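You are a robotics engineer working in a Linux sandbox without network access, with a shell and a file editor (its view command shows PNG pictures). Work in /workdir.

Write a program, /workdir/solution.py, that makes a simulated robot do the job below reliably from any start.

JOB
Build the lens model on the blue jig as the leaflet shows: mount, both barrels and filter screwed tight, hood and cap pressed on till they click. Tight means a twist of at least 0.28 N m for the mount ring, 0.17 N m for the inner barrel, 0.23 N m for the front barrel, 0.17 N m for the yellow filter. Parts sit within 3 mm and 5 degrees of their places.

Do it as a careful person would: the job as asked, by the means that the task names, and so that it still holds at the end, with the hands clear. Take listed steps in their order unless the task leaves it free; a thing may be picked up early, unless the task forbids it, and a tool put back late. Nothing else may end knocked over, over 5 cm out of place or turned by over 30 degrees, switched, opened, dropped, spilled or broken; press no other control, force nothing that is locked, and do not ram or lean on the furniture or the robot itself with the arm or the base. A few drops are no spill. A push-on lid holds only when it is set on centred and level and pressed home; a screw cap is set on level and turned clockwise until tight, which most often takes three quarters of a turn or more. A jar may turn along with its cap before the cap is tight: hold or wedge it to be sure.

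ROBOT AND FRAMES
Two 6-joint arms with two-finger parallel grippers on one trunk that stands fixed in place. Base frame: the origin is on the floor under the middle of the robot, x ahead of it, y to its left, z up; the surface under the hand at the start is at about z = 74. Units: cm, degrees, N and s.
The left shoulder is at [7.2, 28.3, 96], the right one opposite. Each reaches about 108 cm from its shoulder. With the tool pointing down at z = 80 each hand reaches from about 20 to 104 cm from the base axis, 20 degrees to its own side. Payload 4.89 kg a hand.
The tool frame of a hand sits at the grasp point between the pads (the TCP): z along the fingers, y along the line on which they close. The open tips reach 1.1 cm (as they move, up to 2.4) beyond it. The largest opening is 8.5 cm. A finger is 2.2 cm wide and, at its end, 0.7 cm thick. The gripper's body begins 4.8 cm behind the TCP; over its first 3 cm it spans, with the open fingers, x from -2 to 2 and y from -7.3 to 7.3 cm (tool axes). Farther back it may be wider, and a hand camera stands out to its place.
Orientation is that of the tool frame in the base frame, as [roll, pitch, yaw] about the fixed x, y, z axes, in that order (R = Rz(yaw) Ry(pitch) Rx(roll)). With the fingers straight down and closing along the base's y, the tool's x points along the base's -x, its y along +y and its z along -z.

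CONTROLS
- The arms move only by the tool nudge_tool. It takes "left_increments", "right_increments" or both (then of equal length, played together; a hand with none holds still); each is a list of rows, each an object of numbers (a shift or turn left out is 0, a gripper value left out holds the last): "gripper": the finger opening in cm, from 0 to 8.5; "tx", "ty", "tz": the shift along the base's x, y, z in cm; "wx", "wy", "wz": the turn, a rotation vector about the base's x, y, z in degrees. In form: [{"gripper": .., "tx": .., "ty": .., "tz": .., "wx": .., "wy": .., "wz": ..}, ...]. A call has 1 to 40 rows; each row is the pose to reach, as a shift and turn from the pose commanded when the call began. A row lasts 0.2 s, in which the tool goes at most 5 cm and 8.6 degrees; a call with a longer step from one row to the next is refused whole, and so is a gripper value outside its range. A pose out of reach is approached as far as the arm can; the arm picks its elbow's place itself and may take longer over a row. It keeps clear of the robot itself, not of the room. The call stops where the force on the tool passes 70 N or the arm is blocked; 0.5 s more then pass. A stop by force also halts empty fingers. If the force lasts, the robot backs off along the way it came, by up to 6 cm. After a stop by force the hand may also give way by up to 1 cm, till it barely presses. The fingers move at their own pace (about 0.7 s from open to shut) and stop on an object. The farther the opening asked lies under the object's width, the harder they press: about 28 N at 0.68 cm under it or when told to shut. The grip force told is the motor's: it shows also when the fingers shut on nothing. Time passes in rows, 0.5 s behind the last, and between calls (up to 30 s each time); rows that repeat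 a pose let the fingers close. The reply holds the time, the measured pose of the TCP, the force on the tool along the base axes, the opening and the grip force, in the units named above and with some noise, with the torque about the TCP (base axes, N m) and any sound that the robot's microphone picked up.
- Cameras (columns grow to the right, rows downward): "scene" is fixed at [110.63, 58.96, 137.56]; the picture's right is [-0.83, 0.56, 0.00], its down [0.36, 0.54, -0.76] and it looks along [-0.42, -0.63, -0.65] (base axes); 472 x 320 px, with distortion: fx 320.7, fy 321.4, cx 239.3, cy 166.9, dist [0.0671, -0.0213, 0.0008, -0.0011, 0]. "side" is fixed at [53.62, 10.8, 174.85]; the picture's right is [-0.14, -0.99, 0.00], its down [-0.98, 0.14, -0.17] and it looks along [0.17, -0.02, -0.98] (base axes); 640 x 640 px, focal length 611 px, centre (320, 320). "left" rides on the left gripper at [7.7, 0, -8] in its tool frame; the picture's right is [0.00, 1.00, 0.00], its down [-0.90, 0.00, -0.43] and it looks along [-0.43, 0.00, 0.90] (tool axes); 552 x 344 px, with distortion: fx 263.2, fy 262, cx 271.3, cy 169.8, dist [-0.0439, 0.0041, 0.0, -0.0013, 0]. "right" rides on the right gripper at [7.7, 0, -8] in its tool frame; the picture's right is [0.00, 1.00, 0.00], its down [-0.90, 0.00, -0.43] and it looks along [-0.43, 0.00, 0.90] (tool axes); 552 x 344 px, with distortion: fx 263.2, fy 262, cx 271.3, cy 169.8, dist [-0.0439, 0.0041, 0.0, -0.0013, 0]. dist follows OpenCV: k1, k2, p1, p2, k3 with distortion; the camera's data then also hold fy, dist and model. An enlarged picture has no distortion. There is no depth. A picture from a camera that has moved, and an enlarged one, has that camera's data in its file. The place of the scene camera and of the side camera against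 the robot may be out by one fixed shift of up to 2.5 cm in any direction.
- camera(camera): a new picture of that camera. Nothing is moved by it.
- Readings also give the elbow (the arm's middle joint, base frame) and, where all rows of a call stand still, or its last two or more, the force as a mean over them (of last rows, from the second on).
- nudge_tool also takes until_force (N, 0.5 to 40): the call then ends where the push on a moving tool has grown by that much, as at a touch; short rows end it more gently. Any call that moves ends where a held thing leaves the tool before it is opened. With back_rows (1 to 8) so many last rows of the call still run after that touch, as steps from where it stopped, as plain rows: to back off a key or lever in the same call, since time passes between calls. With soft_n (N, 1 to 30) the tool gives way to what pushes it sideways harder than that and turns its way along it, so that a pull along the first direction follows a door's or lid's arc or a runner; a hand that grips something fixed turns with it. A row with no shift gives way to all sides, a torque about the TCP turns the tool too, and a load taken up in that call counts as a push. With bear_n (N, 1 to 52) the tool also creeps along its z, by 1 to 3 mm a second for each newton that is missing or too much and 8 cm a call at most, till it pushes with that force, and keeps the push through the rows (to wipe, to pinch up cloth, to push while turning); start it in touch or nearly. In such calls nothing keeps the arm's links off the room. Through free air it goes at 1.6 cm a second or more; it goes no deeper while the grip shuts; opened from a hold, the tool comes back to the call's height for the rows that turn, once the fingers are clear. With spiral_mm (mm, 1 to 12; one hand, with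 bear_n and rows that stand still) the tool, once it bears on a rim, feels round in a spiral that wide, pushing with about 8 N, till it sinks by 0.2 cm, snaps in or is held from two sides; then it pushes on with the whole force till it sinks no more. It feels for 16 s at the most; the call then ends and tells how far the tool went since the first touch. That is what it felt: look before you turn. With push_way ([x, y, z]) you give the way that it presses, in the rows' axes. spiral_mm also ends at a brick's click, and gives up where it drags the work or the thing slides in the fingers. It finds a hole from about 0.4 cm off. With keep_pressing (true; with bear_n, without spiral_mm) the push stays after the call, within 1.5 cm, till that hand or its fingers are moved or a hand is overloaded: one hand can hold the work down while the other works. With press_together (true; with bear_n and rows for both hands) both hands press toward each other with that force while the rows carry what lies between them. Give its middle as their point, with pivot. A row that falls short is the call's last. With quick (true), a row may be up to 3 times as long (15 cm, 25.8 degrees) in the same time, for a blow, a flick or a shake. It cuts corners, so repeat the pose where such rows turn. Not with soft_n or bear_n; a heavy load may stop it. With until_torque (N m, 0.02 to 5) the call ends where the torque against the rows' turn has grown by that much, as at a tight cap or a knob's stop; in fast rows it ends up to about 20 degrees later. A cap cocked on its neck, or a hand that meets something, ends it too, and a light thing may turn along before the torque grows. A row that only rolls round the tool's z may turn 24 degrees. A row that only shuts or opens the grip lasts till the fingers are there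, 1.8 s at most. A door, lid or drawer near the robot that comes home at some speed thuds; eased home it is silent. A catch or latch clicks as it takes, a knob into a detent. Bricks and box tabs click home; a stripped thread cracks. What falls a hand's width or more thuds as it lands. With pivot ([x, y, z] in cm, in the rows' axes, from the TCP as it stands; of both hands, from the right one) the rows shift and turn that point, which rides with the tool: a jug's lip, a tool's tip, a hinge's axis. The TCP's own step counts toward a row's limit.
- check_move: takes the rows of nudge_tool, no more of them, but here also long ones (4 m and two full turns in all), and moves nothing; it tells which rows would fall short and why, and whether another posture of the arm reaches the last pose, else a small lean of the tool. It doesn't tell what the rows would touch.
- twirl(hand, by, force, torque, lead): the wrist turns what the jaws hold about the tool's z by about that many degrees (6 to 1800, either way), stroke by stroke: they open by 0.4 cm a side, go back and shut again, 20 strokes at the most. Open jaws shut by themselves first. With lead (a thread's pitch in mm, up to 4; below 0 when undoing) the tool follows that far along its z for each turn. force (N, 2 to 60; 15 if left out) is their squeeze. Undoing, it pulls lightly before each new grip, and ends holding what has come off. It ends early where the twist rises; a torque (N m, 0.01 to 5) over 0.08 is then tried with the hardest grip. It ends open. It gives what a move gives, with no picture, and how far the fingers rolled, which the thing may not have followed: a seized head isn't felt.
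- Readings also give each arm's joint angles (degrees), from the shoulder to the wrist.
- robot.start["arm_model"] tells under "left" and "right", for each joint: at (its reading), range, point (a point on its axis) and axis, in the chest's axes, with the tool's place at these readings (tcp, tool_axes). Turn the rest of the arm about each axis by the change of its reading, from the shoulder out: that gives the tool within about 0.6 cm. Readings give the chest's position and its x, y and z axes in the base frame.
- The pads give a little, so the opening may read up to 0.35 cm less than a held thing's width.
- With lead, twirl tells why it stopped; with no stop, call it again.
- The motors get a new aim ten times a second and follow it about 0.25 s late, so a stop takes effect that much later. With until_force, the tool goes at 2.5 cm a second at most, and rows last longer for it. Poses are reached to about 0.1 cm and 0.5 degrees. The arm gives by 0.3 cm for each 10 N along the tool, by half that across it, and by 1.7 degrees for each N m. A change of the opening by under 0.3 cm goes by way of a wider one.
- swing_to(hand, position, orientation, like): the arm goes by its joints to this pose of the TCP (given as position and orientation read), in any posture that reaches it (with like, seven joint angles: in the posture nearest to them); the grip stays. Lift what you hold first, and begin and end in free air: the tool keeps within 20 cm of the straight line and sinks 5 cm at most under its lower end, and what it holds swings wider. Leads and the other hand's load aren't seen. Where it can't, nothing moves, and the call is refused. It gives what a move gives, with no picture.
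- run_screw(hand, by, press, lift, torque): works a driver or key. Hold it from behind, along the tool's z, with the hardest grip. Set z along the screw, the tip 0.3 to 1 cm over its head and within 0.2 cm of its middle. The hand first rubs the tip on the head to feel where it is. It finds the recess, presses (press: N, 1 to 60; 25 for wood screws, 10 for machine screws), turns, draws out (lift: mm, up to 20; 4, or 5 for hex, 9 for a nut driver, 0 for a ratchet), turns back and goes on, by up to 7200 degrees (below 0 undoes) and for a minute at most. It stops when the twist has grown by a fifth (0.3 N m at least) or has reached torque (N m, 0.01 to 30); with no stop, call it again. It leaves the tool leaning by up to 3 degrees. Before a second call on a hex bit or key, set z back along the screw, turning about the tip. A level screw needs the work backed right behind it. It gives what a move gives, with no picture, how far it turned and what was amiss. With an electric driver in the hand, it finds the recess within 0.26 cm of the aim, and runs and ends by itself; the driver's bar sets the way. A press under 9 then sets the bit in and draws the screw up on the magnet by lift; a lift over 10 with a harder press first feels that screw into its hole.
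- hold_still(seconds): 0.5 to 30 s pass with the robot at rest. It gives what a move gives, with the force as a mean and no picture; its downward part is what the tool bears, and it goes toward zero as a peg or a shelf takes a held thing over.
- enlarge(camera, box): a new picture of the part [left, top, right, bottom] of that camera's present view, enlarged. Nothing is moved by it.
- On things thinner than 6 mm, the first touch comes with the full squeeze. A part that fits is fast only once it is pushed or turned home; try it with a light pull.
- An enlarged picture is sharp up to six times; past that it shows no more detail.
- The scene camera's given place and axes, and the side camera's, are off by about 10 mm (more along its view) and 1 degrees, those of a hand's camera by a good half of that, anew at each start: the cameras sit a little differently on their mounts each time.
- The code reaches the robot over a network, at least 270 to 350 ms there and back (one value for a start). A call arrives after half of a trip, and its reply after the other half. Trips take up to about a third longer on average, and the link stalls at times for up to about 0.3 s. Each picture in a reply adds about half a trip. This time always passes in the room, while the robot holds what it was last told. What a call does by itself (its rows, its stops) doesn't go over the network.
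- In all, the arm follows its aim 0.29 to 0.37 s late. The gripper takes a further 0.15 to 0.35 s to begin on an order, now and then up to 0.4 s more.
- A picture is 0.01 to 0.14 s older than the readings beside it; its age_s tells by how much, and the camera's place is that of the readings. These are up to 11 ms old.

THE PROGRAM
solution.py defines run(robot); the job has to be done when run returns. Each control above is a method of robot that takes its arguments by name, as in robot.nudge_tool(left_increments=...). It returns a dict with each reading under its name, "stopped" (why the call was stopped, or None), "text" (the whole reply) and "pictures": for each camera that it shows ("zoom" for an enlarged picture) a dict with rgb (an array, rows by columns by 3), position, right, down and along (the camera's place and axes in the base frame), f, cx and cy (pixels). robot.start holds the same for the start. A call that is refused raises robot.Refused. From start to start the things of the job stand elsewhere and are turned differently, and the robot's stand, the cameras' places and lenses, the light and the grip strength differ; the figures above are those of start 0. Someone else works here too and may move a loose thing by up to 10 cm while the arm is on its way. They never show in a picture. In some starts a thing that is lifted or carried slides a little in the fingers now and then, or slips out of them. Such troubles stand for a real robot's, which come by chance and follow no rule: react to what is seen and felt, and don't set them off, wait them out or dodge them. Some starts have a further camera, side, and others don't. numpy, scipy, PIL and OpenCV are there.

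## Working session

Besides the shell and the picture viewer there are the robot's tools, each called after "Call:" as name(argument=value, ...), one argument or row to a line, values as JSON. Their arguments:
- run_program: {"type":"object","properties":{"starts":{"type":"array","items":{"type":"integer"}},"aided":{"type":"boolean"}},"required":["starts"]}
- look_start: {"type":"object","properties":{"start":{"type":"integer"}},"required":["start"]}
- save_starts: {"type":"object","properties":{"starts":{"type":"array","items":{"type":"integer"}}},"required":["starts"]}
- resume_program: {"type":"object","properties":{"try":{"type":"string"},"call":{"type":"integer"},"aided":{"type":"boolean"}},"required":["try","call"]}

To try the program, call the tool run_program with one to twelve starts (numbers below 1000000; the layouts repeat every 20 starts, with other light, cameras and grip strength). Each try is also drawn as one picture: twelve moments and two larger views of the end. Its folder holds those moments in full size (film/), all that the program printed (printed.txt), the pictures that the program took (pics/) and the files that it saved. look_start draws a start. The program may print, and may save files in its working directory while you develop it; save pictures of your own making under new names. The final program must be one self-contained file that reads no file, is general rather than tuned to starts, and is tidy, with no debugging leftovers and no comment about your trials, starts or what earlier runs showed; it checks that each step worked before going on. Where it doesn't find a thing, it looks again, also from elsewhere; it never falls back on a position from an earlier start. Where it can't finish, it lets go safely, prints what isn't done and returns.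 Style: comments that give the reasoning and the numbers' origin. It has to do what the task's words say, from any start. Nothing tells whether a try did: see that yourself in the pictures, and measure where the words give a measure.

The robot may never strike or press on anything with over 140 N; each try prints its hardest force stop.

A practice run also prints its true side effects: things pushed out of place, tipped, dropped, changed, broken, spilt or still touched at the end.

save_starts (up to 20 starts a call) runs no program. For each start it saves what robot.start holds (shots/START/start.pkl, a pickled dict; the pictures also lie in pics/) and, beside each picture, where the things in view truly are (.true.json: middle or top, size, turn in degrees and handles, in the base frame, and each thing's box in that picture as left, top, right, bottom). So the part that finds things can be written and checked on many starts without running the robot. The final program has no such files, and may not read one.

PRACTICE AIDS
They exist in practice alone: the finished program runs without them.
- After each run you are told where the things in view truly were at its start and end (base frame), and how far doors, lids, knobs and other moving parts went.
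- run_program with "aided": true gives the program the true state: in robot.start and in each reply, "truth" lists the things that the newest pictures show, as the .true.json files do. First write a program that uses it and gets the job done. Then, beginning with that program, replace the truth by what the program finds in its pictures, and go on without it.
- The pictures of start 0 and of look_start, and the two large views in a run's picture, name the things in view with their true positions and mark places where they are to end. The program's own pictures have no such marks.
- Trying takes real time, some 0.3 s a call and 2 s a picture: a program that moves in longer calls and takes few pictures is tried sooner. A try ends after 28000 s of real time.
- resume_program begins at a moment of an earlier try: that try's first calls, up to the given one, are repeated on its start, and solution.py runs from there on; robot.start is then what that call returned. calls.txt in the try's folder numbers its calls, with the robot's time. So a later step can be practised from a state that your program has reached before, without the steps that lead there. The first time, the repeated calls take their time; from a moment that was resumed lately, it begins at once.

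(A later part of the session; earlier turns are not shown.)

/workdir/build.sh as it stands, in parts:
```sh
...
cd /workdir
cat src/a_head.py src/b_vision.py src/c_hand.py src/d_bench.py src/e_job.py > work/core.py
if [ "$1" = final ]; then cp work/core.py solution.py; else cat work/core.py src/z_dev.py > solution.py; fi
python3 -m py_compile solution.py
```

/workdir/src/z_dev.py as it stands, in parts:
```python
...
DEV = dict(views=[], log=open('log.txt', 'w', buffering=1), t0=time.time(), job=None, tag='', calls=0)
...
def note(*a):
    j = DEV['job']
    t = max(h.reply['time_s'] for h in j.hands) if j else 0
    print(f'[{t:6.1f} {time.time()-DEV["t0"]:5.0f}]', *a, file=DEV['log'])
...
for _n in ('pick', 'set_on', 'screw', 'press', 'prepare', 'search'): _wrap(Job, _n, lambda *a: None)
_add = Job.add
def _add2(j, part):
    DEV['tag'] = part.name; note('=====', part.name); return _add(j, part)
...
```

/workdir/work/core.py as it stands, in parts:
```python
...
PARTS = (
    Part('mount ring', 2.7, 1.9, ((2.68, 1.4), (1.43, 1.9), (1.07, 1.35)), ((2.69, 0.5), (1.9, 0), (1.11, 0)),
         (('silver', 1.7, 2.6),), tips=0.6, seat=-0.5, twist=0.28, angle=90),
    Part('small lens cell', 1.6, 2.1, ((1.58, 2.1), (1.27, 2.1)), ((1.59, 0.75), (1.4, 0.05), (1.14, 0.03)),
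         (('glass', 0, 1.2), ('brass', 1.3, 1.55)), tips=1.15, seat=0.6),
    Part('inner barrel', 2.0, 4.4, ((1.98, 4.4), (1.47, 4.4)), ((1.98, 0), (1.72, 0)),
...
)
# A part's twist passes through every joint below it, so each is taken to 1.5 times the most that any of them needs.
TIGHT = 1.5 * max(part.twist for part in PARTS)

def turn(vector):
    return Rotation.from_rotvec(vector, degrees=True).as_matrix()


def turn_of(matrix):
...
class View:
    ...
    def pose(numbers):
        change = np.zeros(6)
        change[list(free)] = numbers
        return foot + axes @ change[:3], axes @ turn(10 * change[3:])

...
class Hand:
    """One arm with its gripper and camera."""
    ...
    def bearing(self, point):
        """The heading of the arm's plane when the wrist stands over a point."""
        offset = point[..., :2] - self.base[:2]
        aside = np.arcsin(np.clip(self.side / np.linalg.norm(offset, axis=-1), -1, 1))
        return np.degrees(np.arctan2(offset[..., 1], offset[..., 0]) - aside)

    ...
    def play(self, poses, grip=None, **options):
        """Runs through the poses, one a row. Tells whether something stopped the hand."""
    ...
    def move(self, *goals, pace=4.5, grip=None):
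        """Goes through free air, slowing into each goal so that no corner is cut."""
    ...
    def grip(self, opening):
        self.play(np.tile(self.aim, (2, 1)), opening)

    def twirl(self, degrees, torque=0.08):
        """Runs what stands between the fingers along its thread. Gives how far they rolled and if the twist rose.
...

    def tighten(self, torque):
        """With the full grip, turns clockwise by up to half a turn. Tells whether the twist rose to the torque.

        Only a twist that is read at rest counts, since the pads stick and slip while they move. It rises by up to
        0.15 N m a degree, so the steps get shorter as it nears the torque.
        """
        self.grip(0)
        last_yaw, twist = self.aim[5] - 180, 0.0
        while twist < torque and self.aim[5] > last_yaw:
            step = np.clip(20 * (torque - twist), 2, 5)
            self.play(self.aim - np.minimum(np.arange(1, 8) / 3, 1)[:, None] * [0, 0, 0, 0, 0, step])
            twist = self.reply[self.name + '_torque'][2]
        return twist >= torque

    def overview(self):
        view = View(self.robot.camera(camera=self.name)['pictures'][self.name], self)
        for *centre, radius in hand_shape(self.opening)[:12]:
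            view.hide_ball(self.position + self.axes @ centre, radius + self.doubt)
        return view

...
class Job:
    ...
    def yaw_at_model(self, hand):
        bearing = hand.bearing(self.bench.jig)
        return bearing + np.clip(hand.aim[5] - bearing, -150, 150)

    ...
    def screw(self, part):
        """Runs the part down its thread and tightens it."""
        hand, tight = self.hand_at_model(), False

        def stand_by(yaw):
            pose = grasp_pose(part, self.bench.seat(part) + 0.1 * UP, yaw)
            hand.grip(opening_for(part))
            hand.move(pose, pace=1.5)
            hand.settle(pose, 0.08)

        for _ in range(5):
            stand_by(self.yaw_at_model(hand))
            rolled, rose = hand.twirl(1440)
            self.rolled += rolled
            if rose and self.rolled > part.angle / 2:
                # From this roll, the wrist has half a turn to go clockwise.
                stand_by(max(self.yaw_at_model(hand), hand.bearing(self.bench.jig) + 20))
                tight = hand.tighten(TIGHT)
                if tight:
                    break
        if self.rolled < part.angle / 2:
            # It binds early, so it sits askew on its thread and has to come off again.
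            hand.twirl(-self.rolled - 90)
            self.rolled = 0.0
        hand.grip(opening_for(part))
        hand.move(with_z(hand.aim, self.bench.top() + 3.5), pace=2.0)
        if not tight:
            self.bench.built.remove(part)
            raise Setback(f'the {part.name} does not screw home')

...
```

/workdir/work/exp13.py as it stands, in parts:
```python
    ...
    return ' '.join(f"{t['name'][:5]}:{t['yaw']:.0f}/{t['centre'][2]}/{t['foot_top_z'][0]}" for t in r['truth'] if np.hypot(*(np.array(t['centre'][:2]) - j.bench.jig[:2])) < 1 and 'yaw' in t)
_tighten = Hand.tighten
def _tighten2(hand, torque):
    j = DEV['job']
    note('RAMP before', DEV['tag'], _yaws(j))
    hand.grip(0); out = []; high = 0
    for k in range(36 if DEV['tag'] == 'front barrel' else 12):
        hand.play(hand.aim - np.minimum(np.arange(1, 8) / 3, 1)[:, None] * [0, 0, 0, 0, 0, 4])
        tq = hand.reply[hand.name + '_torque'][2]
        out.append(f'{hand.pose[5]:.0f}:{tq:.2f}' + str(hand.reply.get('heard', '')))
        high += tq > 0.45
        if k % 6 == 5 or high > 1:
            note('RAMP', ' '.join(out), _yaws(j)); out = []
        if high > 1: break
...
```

```bash
cd /workdir; for s in 26 40 10 28; do echo == $s; grep -E 'RAMP (variant|loose)' runs/030_start$s/log.txt | cut -c1-300;  awk '/===== front barrel/,0' runs/030_start$s/log.txt | grep -E "RAMP|twirl|set_on" | cut -c1-380; done
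```

```text
== 26
[   0.0     0] RAMP variant ['mount ring', 'small lens cell', 'inner barrel', 'aperture ring', 'focus ring', 'scale ring', 'iris unit', 'large lens cell', 'front barrel']
[ 596.0   486]    picture 57 set_on
[ 600.9   581]    twirl 1440 False [83.01, 15.0, 84.5] [180.0, -0.3, 18.9] ['fingers rolled: 910.0', 'strokes: 6']
[ 671.6   623]    twirl 1440 True [82.99, 14.93, 84.66] [179.8, 0.0, 82.0] ['fingers rolled: 131.0', 'strokes: 3', 'stopped: the twist at the wrist rose to the torque asked for']
[ 705.0   627] RAMP before front barrel small:-119/77.6/76.5 scale:97/80.2/79.7 ribbe:-120/78.8/77.9 apert:-141/77.4/76.9 iris :105/81.5/80.7 large:158/82.7/81.9 mount:-145/76.4/75.4 inner:65/79.1/76.9 front:154/82.5/80.7
[ 721.8   660] RAMP 6:0.09 2:0.10 -2:0.07 -6:0.13 -10:0.13 -14:0.13 small:-119/77.6/76.5 scale:97/80.2/79.7 ribbe:-120/78.8/77.9 apert:-141/77.4/76.9 iris :103/81.5/80.7 large:148/82.7/81.9 mount:-145/76.4/75.4 inner:65/79.1/76.9 front:131/82.5/80.7
[ 736.1   689] RAMP -18:0.15 -22:0.16 -26:0.21 -29:0.20 -33:0.19 -38:0.22 small:-119/77.6/76.5 scale:97/80.2/79.7 ribbe:-120/78.8/77.9 apert:-141/77.4/76.9 iris :100/81.5/80.7 large:138/82.7/81.9 mount:-145/76.4/75.4 inner:65/79.1/76.9 front:107/82.5/80.7
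[ 750.3   721] RAMP -41:0.20 -45:0.22 -49:0.25 -53:0.27 -57:0.28 -62:0.32 small:-119/77.6/76.5 scale:97/80.2/79.7 ribbe:-120/78.8/77.9 apert:-141/77.4/76.9 iris :96/81.5/80.7 large:126/82.7/81.9 mount:-145/76.4/75.4 inner:65/79.1/76.9 front:84/82.5/80.7
[ 764.6   754] RAMP -65:0.31 -69:0.31 -73:0.28 -77:0.37 -81:0.34 -85:0.42 small:-119/77.6/76.5 scale:97/80.2/79.7 ribbe:-120/78.8/77.9 apert:-141/77.4/76.9 iris :90/81.5/80.7 large:113/82.7/81.9 mount:-145/76.4/75.4 inner:65/79.1/76.9 front:61/82.5/80.7
[ 774.3   773] RAMP -89:0.45 -93:0.45 -97:0.46 -101:0.47 small:-119/77.6/76.5 scale:97/80.2/79.7 ribbe:-120/78.8/77.9 apert:-141/77.4/76.9 iris :86/81.5/80.7 large:104/82.7/81.9 mount:-145/76.4/75.4 inner:65/79.2/76.9 front:46/82.5/80.7
== 40
[   0.0     0] RAMP variant ['mount ring', 'inner barrel', 'scale ring', 'focus ring', 'aperture ring', 'front barrel']
[ 470.9   398]    picture 41 set_on
[ 478.2   489]    twirl 1440 False [78.03, 5.01, 84.61] [-179.2, 0.4, 53.0] ['fingers rolled: 1030.0', 'strokes: 7']
[ 549.4   518]    twirl 1440 True [78.0, 4.97, 84.66] [-179.6, -0.1, -131.3] ['fingers rolled: 65.0', 'strokes: 2', 'stopped: the twist at the wrist rose to the torque asked for']
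[ 578.1   520] RAMP before front barrel scale:118/77.4/76.9 ribbe:-31/78.8/77.9 apert:56/80.2/79.7 mount:10/76.4/75.4 inner:-64/79.1/76.9 front:111/82.5/80.7
[ 594.9   550] RAMP 45:-0.04 41:0.08 37:0.10 33:0.15 29:0.16 25:0.16 scale:117/77.4/76.9 ribbe:-32/78.8/77.9 apert:55/80.2/79.7 mount:10/76.4/75.4 inner:-64/79.1/76.9 front:87/82.5/80.7
[ 609.3   575] RAMP 21:0.17 17:0.14 13:0.17 9:0.17 5:0.19 1:0.21 scale:117/77.4/76.9 ribbe:-32/78.8/77.9 apert:55/80.2/79.7 mount:10/76.4/75.4 inner:-64/79.1/76.9 front:63/82.5/80.7
[ 623.8   601] RAMP -3:0.22 -7:0.19 -11:0.28 -15:0.27 -19:0.30 -23:0.18 scale:117/77.4/76.9 ribbe:-32/78.8/77.9 apert:55/80.2/79.7 mount:10/76.4/75.4 inner:-64/79.1/76.9 front:39/82.5/80.7
[ 638.2   628] RAMP -27:0.21 -31:0.30 -35:0.39 -39:0.32 -43:0.39 -47:0.35 scale:117/77.4/76.9 ribbe:-32/78.8/77.9 apert:55/80.2/79.7 mount:10/76.4/75.4 inner:-64/79.2/76.9 front:15/82.5/80.7
[ 652.6   653] RAMP -51:0.35 -55:0.26 -59:0.41 -63:0.40 -67:0.44 -71:0.49 scale:117/77.4/76.9 ribbe:-32/78.8/77.9 apert:55/80.2/79.7 mount:10/76.4/75.4 inner:-64/79.2/77.0 front:-8/82.5/80.7
[ 655.4   659] RAMP -74:0.47 scale:117/77.4/76.9 ribbe:-32/78.8/77.9 apert:55/80.2/79.7 mount:10/76.4/75.4 inner:-64/79.2/77.0 front:-12/82.5/80.7
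== 10
[   0.0     0] RAMP variant ['mount ring', 'small lens cell', 'inner barrel', 'scale ring', 'focus ring', 'iris unit', 'large lens cell', 'front barrel']
[ 531.6   449]    picture 49 set_on
[ 535.5   517]    twirl 1440 False [67.99, 9.95, 84.65] [-179.2, 0.1, 58.1] ['fingers rolled: 1020.0', 'strokes: 7']
[ 608.2   544]    twirl 1440 True [67.98, 9.96, 84.66] [-179.7, 0.3, -93.5] ['fingers rolled: 30.0', 'strokes: 2', 'stopped: the twist at the wrist rose to the torque asked for']
[ 636.8   547] RAMP before front barrel small:21/77.6/76.5 scale:100/77.4/76.9 ribbe:24/78.8/77.9 iris :-179/81.5/80.7 large:-27/82.7/81.9 mount:-13/76.4/75.4 inner:-148/79.1/76.9 front:-91/82.5/80.7
[ 653.4   577] RAMP 83:0.11 79:0.18 75:0.19 71:0.25 67:0.26 63:0.30 small:21/77.6/76.5 scale:100/77.4/76.9 ribbe:24/78.8/77.9 iris :-179/81.5/80.7 large:-50/82.7/81.9 mount:-13/76.4/75.4 inner:-148/79.1/76.9 front:-113/82.5/80.7
[ 662.9   599] RAMP 59:0.33 55:0.21 52:0.72 48:0.67 small:21/77.6/76.5 scale:100/77.4/76.9 ribbe:24/78.8/77.9 iris :-180/81.5/80.7 large:-53/82.7/81.9 mount:-13/76.4/75.4 inner:-148/79.1/76.9 front:-117/82.5/80.7
== 28
[   0.0     0] RAMP variant ['mount ring', 'small lens cell', 'inner barrel', 'scale ring', 'focus ring', 'aperture ring', 'iris unit', 'large lens cell', 'front barrel']
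[ 339.3   297] RAMP loose small:36/77.6/76.5 mount:133/76.4/75.4 inner:50/79.2/77.0
[ 519.7   430]    picture 53 set_on
[ 523.7   520]    twirl 1440 False [68.03, 5.0, 84.52] [179.6, 0.1, 10.3] ['fingers rolled: 890.0', 'strokes: 6']
[ 587.7   580]    twirl 1440 True [67.99, 5.0, 84.74] [-180.0, 0.2, 96.1] ['fingers rolled: 325.0', 'strokes: 4', 'stopped: the twist at the wrist rose to the torque asked for']
[ 633.3   584] RAMP before front barrel small:36/77.6/76.5 scale:132/77.4/76.9 ribbe:115/78.8/77.9 apert:-133/80.2/79.7 iris :-139/81.5/80.7 large:-32/82.7/81.9 mount:133/76.4/75.4 inner:-110/79.1/76.9 front:64/82.5/80.7
[ 650.0   614] RAMP -4:0.00 -8:0.06 -12:0.05 -16:0.04 -20:0.03 -24:0.05 small:36/77.6/76.5 scale:132/77.4/76.9 ribbe:115/78.8/77.9 apert:-133/80.2/79.7 iris :-144/81.5/80.7 large:-43/82.7/81.9 mount:133/76.4/75.4 inner:-114/79.1/76.9 front:40/82.5/80.7
[ 664.4   645] RAMP -28:0.02 -32:0.09 -36:0.06 -40:0.08 -44:0.08 -48:0.07 small:36/77.6/76.5 scale:132/77.4/76.9 ribbe:115/78.8/77.9 apert:-133/80.2/79.7 iris :-150/81.5/80.7 large:-56/82.7/81.9 mount:133/76.4/75.4 inner:-118/79.1/76.9 front:16/82.5/80.7
[ 678.8   675] RAMP -52:0.11 -56:0.11 -60:0.13 -64:0.18 -67:0.17 -71:0.12 small:36/77.6/76.5 scale:132/77.4/76.9 ribbe:115/78.8/77.9 apert:-133/80.2/79.7 iris :-157/81.5/80.7 large:-70/82.7/81.9 mount:133/76.4/75.4 inner:-122/79.1/76.9 front:-7/82.5/80.7
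[ 693.3   701] RAMP -75:0.16 -79:0.17 -84:0.16 -87:0.19 -91:0.19 -96:0.20 small:36/77.6/76.5 scale:132/77.4/76.9 ribbe:115/78.8/77.9 apert:-133/80.2/79.7 iris :-163/81.5/80.7 large:-84/82.7/81.9 mount:133/76.4/75.4 inner:-125/79.1/76.9 front:-27/82.5/80.7
[ 708.6   736] RAMP -100:0.21 -104:0.15 -107:0.16 -112:0.20 -115:0.22 -119:0.17 small:36/77.6/76.5 scale:132/77.4/76.9 ribbe:115/78.8/77.9 apert:-134/80.2/79.7 iris :-170/81.5/80.7 large:-96/82.7/81.9 mount:133/76.4/75.4 inner:-129/79.1/76.9 front:-40/82.5/80.7
[ 722.9   766] RAMP -123:0.20 -127:0.27 -132:0.25 -135:0.30 -139:0.29 -143:0.30 small:36/77.6/76.5 scale:132/77.4/76.9 ribbe:115/78.8/77.9 apert:-134/80.2/79.7 iris :-179/81.5/80.7 large:-113/82.7/81.9 mount:133/76.4/75.4 inner:-134/79.1/76.9 front:-64/82.5/80.7
```

```bash
cd /workdir && cat > work/exp14.py <<'E'
import numpy as np, pickle
def run(robot):
    name = 'left'
    log = open('log.txt', 'w', buffering=1)
    N = lambda rows, **o: robot.nudge_tool(**{name + '_increments': rows}, **o)
    def show(tag):
        r = robot.camera(camera='scene')
        print(tag, ' | '.join(f"{t['name'][:5]} {t['yaw']:.0f}" for t in r['truth'] if t['name'][:5] in ('front', 'inner', 'large', 'apert', 'mount', 'scale', 'ribbe')), file=log)
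        return {t['name']: t for t in r['truth']}
    show('start')
    p0 = np.array(robot.start[name + '_position'])
    for k in range(3):
        r = robot.twirl(hand=name, by=1440, force=12, torque=0.08, lead=0.75)
        show(f"rolled {r.get('fingers rolled')} {bool(r['stopped'])}")
        if r['stopped']: break
    def regrip(z, j7_to=30):
        r = N([dict(gripper=6.8)] * 2)
        back = j7_to - r[name + '_joint angles'][-1]
        n = int(abs(back) / 14) + 3
        for part in range(2):
            d = np.r_[p0[:2], z] - r[name + '_position']
            r = N([dict(wz=back / 2 * i / n, tx=d[0] * i / n, ty=d[1] * i / n, tz=d[2] * i / n) for i in range(1, n + 1)])
        r = N([dict(gripper=0)] * 2)
        print('grip at', r[name + '_position'], r[name + '_grip_width'], r[name + '_joint angles'][-1], file=log)
    def steps(tag, count, step):
        out = []
        for k in range(count):
            r = N([dict(wz=-step * min(i / 4, 1)) for i in range(1, 9)])
            out.append(f"{r[name + '_torque'][2]:.2f}" + ('S' if r['stopped'] else '') + str(r.get('heard', '')))
            if k % 4 == 3: show(f'{tag} {step} ' + ' '.join(out)); out = []
    ring = p0[2] - (80.7 + 0.1 + 1.8) + 79.7 + 0.2 - 0.1
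    regrip(p0[2]); steps('barrel', 8, 8)
    regrip(ring); steps('ring', 8, 3); steps('ring', 8, -3)
    regrip(p0[2]); steps('barrel', 8, 7)
    regrip(ring); steps('ring', 8, 3); steps('ring', 4, -3)
E
cp work/exp14.py solution.py
```

```text
(no output)
```

Call:
resume_program(
  try="025_start26",
  call=308,
  aided=true,
)

```text
start 26: the program ran to its end; ended at 994 s after 76 calls; force stops 0; side effects: lens aperture is still touched; picture: runs/031_start26/film.png
truly, at the start (base frame, cm): small lens cell middle [82.1, -10.2, 75.1], turned -119.0 degrees; scale ring middle [66.7, 19.7, 74.5], turned 97.0 degrees; ribbed focus ring middle [81.6, 32.7, 74.9], turned -120.0 degrees; aperture ring middle [71.0, 6.4, 74.5], turned -140.0 degrees; iris unit middle [90.9, 33.6, 74.8], turned 105.0 degrees; large lens cell middle [78.7, 25.0, 74.8], turned 158.0 degrees; mount ring middle [65.6, 38.0, 74.9], turned -55.0 degrees; inner barrel middle [94.8, 46.3, 76.2], turned 65.0 degrees; front barrel middle [93.1, 10.8, 75.7], turned 162.0 degrees; yellow filter middle [67.8, -10.0, 74.6], turned 107.0 degrees; lens hood middle [77.4, 46.2, 75.4], turned 177.0 degrees; hood cap middle [95.8, -4.1, 74.7], turned 39.0 degrees
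truly, at the end (base frame, cm): scale ring middle [83.0, 15.0, 77.4], turned 112.0 degrees; ribbed focus ring middle [83.0, 14.9, 78.8], turned -110.0 degrees; aperture ring middle [83.0, 15.0, 80.2], turned -131.0 degrees; large lens cell middle [83.0, 15.0, 82.7], turned 137.0 degrees; mount ring middle [83.0, 15.0, 76.4], turned -139.0 degrees; front barrel middle [83.0, 15.0, 82.5], turned 99.0 degrees; yellow filter middle [67.8, -10.0, 74.6], turned 107.0 degrees; lens hood middle [77.4, 46.2, 75.4], turned 177.0 degrees; hood cap middle [95.8, -4.1, 74.7], turned 39.0 degrees; leaflet middle [113.3, 13.8, 87.3], turned -88.0 degrees
```

```bash
cd /workdir; cat runs/031_start26/log.txt | cut -c1-300
```

```text
start scale 102 | ribbe -120 | apert -141 | large 159 | mount -149 | front 162
rolled 1020.0 False scale 102 | ribbe -120 | apert -141 | large 158 | mount -149 | front -137
rolled 27.0 True scale 102 | ribbe -120 | apert -141 | large 156 | mount -149 | front -178
grip at [82.94, 14.98, 84.61] 5.0 30.2
barrel 8 -0.03 0.07 0.04 0.08 scale 102 | ribbe -120 | apert -141 | large 149 | mount -149 | front 150
barrel 8 0.14 0.13 0.15 0.15 scale 102 | ribbe -120 | apert -141 | large 141 | mount -149 | front 122
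grip at [82.99, 15.02, 81.79] 5.3 29.9
ring 3 0.54 0.42 0.32 0.17 scale 102 | ribbe -120 | apert -141 | large 141 | mount -149 | front 122
ring 3 0.26 0.72 0.91 0.67 scale 102 | ribbe -120 | apert -141 | large 141 | mount -149 | front 122
ring -3 -0.30 -0.31 -0.27 -0.29 scale 112 | ribbe -110 | apert -131 | large 151 | mount -139 | front 132
ring -3 -0.20 -0.17 -0.14 -0.14 scale 124 | ribbe -98 | apert -119 | large 163 | mount -127 | front 144
grip at [82.94, 14.99, 84.74] 4.92 30.3
barrel 7 0.15 0.17 0.14 0.21 scale 102 | ribbe -120 | apert -141 | large 137 | mount -149 | front 116
barrel 7 0.22 0.22 0.21 0.28 scale 102 | ribbe -120 | apert -141 | large 127 | mount -149 | front 89
grip at [82.93, 15.0, 81.89] 5.28 29.5
ring 3 0.66 0.48 0.35 0.15 scale 102 | ribbe -121 | apert -141 | large 127 | mount -149 | front 89
ring 3 0.40 0.73 0.84 0.73 scale 102 | ribbe -121 | apert -142 | large 127 | mount -149 | front 88
ring -3 -0.31 -0.32 -0.26 -0.23 scale 112 | ribbe -110 | apert -131 | large 137 | mount -139 | front 99
```

```bash
cd /workdir && python3 - <<'E'
p='src/c_hand.py'; s=open(p).read()
a=s.index('    def tighten(self, torque):')
b=s.index('    def overview(self):')
new='''    def tighten(self):
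        """With the full grip, turns clockwise till the twist is ample. Tells whether it is at least tight.

        Only a twist read at rest counts, as the pads stick and slip while they move. A weak grip slips before the
        twist is ample; it turns on by 75 degrees from tight, twice the turn over which a joint draws up.
        """
        self.grip(0)
        last_yaw, twist = self.bearing(self.aim) - 160, 0.0
        for _ in range(90):
            # At a joint's stop the twist rises by 0.15 N m a degree, so the steps are short once it has begun to rise.
            step = 5 if twist < 0.7 * TIGHT else 3
            stopped = self.play(self.aim - np.minimum(np.arange(1, 8) / 3, 1)[:, None] * [0, 0, 0, 0, 0, step])
            twist = max(twist, self.reply[self.name + '_torque'][2])
            if twist > TIGHT:
                last_yaw = max(last_yaw, self.aim[5] - 75)
            if stopped or twist > AMPLE or self.aim[5] < last_yaw:
                break
        return twist > TIGHT

'''
open(p,'w').write(s[:a]+new+s[b:])
p='src/a_head.py'; s=open(p).read()
old=s[s.index("# A part's twist passes through"):s.index('\n\n\ndef turn(vector)')]
s=s.replace(old,'''# A part's twist passes through every joint below it, so each is taken to the most that any of them needs, plus the
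# readings' noise. Where the grip allows, it goes well beyond, as the front barrel spends some on clamping the rings.
TIGHT = max(part.twist for part in PARTS) + 0.03
AMPLE = 0.5''')
open(p,'w').write(s)
p='src/e_job.py'; s=open(p).read()
old='''                # From this roll, the wrist has half a turn to go clockwise.
                stand_by(max(self.yaw_at_model(hand), hand.bearing(self.bench.jig) + 20))
                tight = hand.tighten(TIGHT)
'''
assert old in s
s=s.replace(old,'''                # From this roll, the wrist has 250 degrees to go clockwise.
                stand_by(hand.bearing(self.bench.jig) + 90)
                tight = hand.tighten()
''')
open(p,'w').write(s)
p='src/z_dev.py'; s=open(p).read()
s=s.replace("_add = Job.add\n",'''_tighten = Hand.tighten
def _tighten2(hand):
    curve, read = [], hand.read
    def spy(r):
        read(r); curve.append(f'{hand.pose[5]:.0f}:{r[hand.name + "_torque"][2]:.2f}' + str(r.get('heard', '')))
    hand.read = spy
    try: r = _tighten(hand)
    finally: del hand.read
    note('RAMP', DEV['tag'], r, hand.reply[hand.name + '_grip_force'], ' '.join(curve)); return r
Hand.tighten = _tighten2
_add = Job.add
''')
open(p,'w').write(s)
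E
./build.sh && awk 'length>120' work/core.py; cp -r src work/src_v20; cat src/d_bench.py
```

```text
class Bench:
    """What is known of the table: where things stand, and how much room they leave a hand."""

    def __init__(self):
        self.table = TABLE
        self.jig = None      # the point of the table under the jig's axis
        self.leaflet = None  # the middle of its foot edge, and the heading in which it leans back
        self.feet = {}       # where the loose parts stand
        self.built = []

    def area(self, step):
        """A grid over all of the table that an arm can reach."""
        return grid_over((30, -52), (118, 58), self.table, step)

    def seat(self, part):
        return self.jig + (JIG.height + part.seat) * UP

    def top(self, radius=0.0):
        """The level to which the model reaches so far, counting only parts of more than that radius."""
        tops = [self.seat(part)[2] + part.height for part in self.built if part.radius > radius]
        return max([self.table + JIG.height] + tops)

    def leaflet_corners(self):
        foot, back = self.leaflet
        behind, half = heading(back), LEAFLET_WIDTH / 2 * heading(back + 90)
        profile = (-0.5 * behind, LEAFLET_DEPTH * behind, LEAFLET_HEIGHT * (UP + LEAFLET_SLOPE * behind))
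        return np.array([foot + side + corner for side in (-half, half) for corner in profile])

    def posts(self, parts):
        """The model built so far and these loose parts as upright cylinders: foot, radius and the level of the top."""
        loose = [(self.feet[part], part.radius, self.table + part.height) for part in parts]
        return [(self.jig, 2.9, self.top())] + loose

    def mask(self, view, parts=()):
        """Sets aside the leaflet, whose drawings look like parts, the model and these loose parts."""
        view.hide(self.leaflet_corners())
        for foot, radius, top in self.posts(parts):
            circle = foot + (radius + 0.2) * heading(np.arange(0, 360, 30))
            view.hide(np.r_[circle, circle + (top - self.table) * UP])
        return view

    def room(self, centres, radii, skip=None):
        """The gap between each ball and the nearest thing on the table, the part skip excepted."""
        plate = (self.jig, JIG.radius * np.sqrt(2), self.table + 1.0)
        posts = [plate] + self.posts(part for part in self.feet if part is not skip)
        outside = [np.stack([apart(centres, foot) - radius, centres[..., 2] - top], -1) for foot, radius, top in posts]
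        foot, back = self.leaflet
        depth, side, height = np.moveaxis((centres - foot) @ turn(back * UP), -1, 0)
        face = (LEAFLET_SLOPE * height - depth) / np.hypot(1, LEAFLET_SLOPE)
        outside.append(np.stack([face, abs(side) - LEAFLET_WIDTH / 2, height - LEAFLET_HEIGHT], -1))
        gaps = [np.linalg.norm(np.maximum(out, 0), axis=-1) + np.minimum(out.max(-1), 0) for out in outside]
        return np.min(gaps, axis=0) - radii

    def hand_room(self, poses, opening, skip=None, load=None):
        """For each pose, the least gap left by the hand and by the part that it holds."""
        balls = hand_shape(opening)
        if load is not None:
            ring = (load.part.radius - 0.3) * heading(np.arange(0, 360, 45))
            rings = load.foot + np.r_[ring + 0.3 * UP, ring + (load.part.height - 0.3) * UP] @ load.axes.T
            balls = np.r_[balls, np.c_[rings, np.full(len(rings), 0.3)]]
        centres = poses[:, None, :3] + balls[:, :3] @ np.swapaxes(axes_of(poses), 1, 2)
        return self.room(centres, balls[:, 3], skip).min(1)

    def route(self, hand, goal, opening, load=None):
        """The shortest of a few ways to the goal that keeps 1.5 cm from everything, or comes nearest to that."""
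        start, away = hand.aim, -heading(self.leaflet[1])
        high = max(start[2], goal[2])
        ways = [[goal], [with_z(start, high), goal], [with_z(goal, high), goal]]
        for share in (0.4, 0.55, 0.7, 0.8):
            corner = with_z(start + share * (goal - start), start[2])
            ways.append([corner, with_z(corner, high), goal])
        for z in (high, max(high, self.top() + 5)):
            for first, last in ((0, 0), (0, 12), (12, 0), (12, 12), (22, 22)):
                up, down = with_z(start, z), with_z(goal, z)
                ways.append([up, shifted(up, first * away), shifted(down, last * away), down, goal])
        # An outstretched hand can't rise where it is; it has to come in first.
        for pull in (8, 16):
            inner_start, inner_goal = (shifted(pose, -pull * heading(hand.bearing(pose))) for pose in (start, goal))
            ways += [[inner_start, with_z(inner_start, high), goal], [with_z(inner_goal, high), inner_goal, goal]]

        def cost(way):
            legs = [leg(a, b, 1.0) for a, b in zip([start] + way, way) if differ(a, b)]
            poses = np.concatenate(legs + [goal[None]])
            spare, roll, _ = hand.posture(poses)
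            lack = np.r_[1.5 - self.hand_room(poses, opening, load=load), 3 * (0.6 - spare), abs(roll) - 171]
            # A part is carried no higher than it has to be: 2 cm more height weigh as much as the way itself.
            height = (poses[:, 2] - min(start[2], goal[2])).sum() / 2 if load else 0
            return (np.maximum(lack, 0) ** 2).sum() + 0.01 * (len(poses) + height)

        way = min(ways, key=cost)
        return [b for a, b in zip([start] + way, way[:-1]) if differ(a, b) and differ(b, goal)] + [goal]

    def place_parts(self, views, wanted):
        """Finds the wanted parts in the pictures.

        Look-alikes, such as the lens cells, are told apart by giving each its own spot, for the greatest sum of scores.
        """
        grid = self.area(0.18)
        scores = np.array([match(views, part, grid) for part in wanted])
        best = scores.max(0)
        # Even the two smallest parts cannot stand closer than 3.3 cm, so peaks within 12 steps (2.2 cm) are one.
        spots = np.argwhere((best == maximum_filter(best, 25)) & (best > 0.25))
        nearby = np.array([maximum_filter(score, 13)[tuple(spots.T)] for score in scores])
        for part in wanted:
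            self.feet.pop(part, None)
        for row, column in zip(*linear_sum_assignment(nearby, maximize=True)):
            if nearby[row, column] > 0.3:
                score = np.where(apart(grid, grid[tuple(spots[column])]) < 1.6, scores[row], 0)
                self.feet[wanted[row]] = grid[np.unravel_index(score.argmax(), score.shape)]
```

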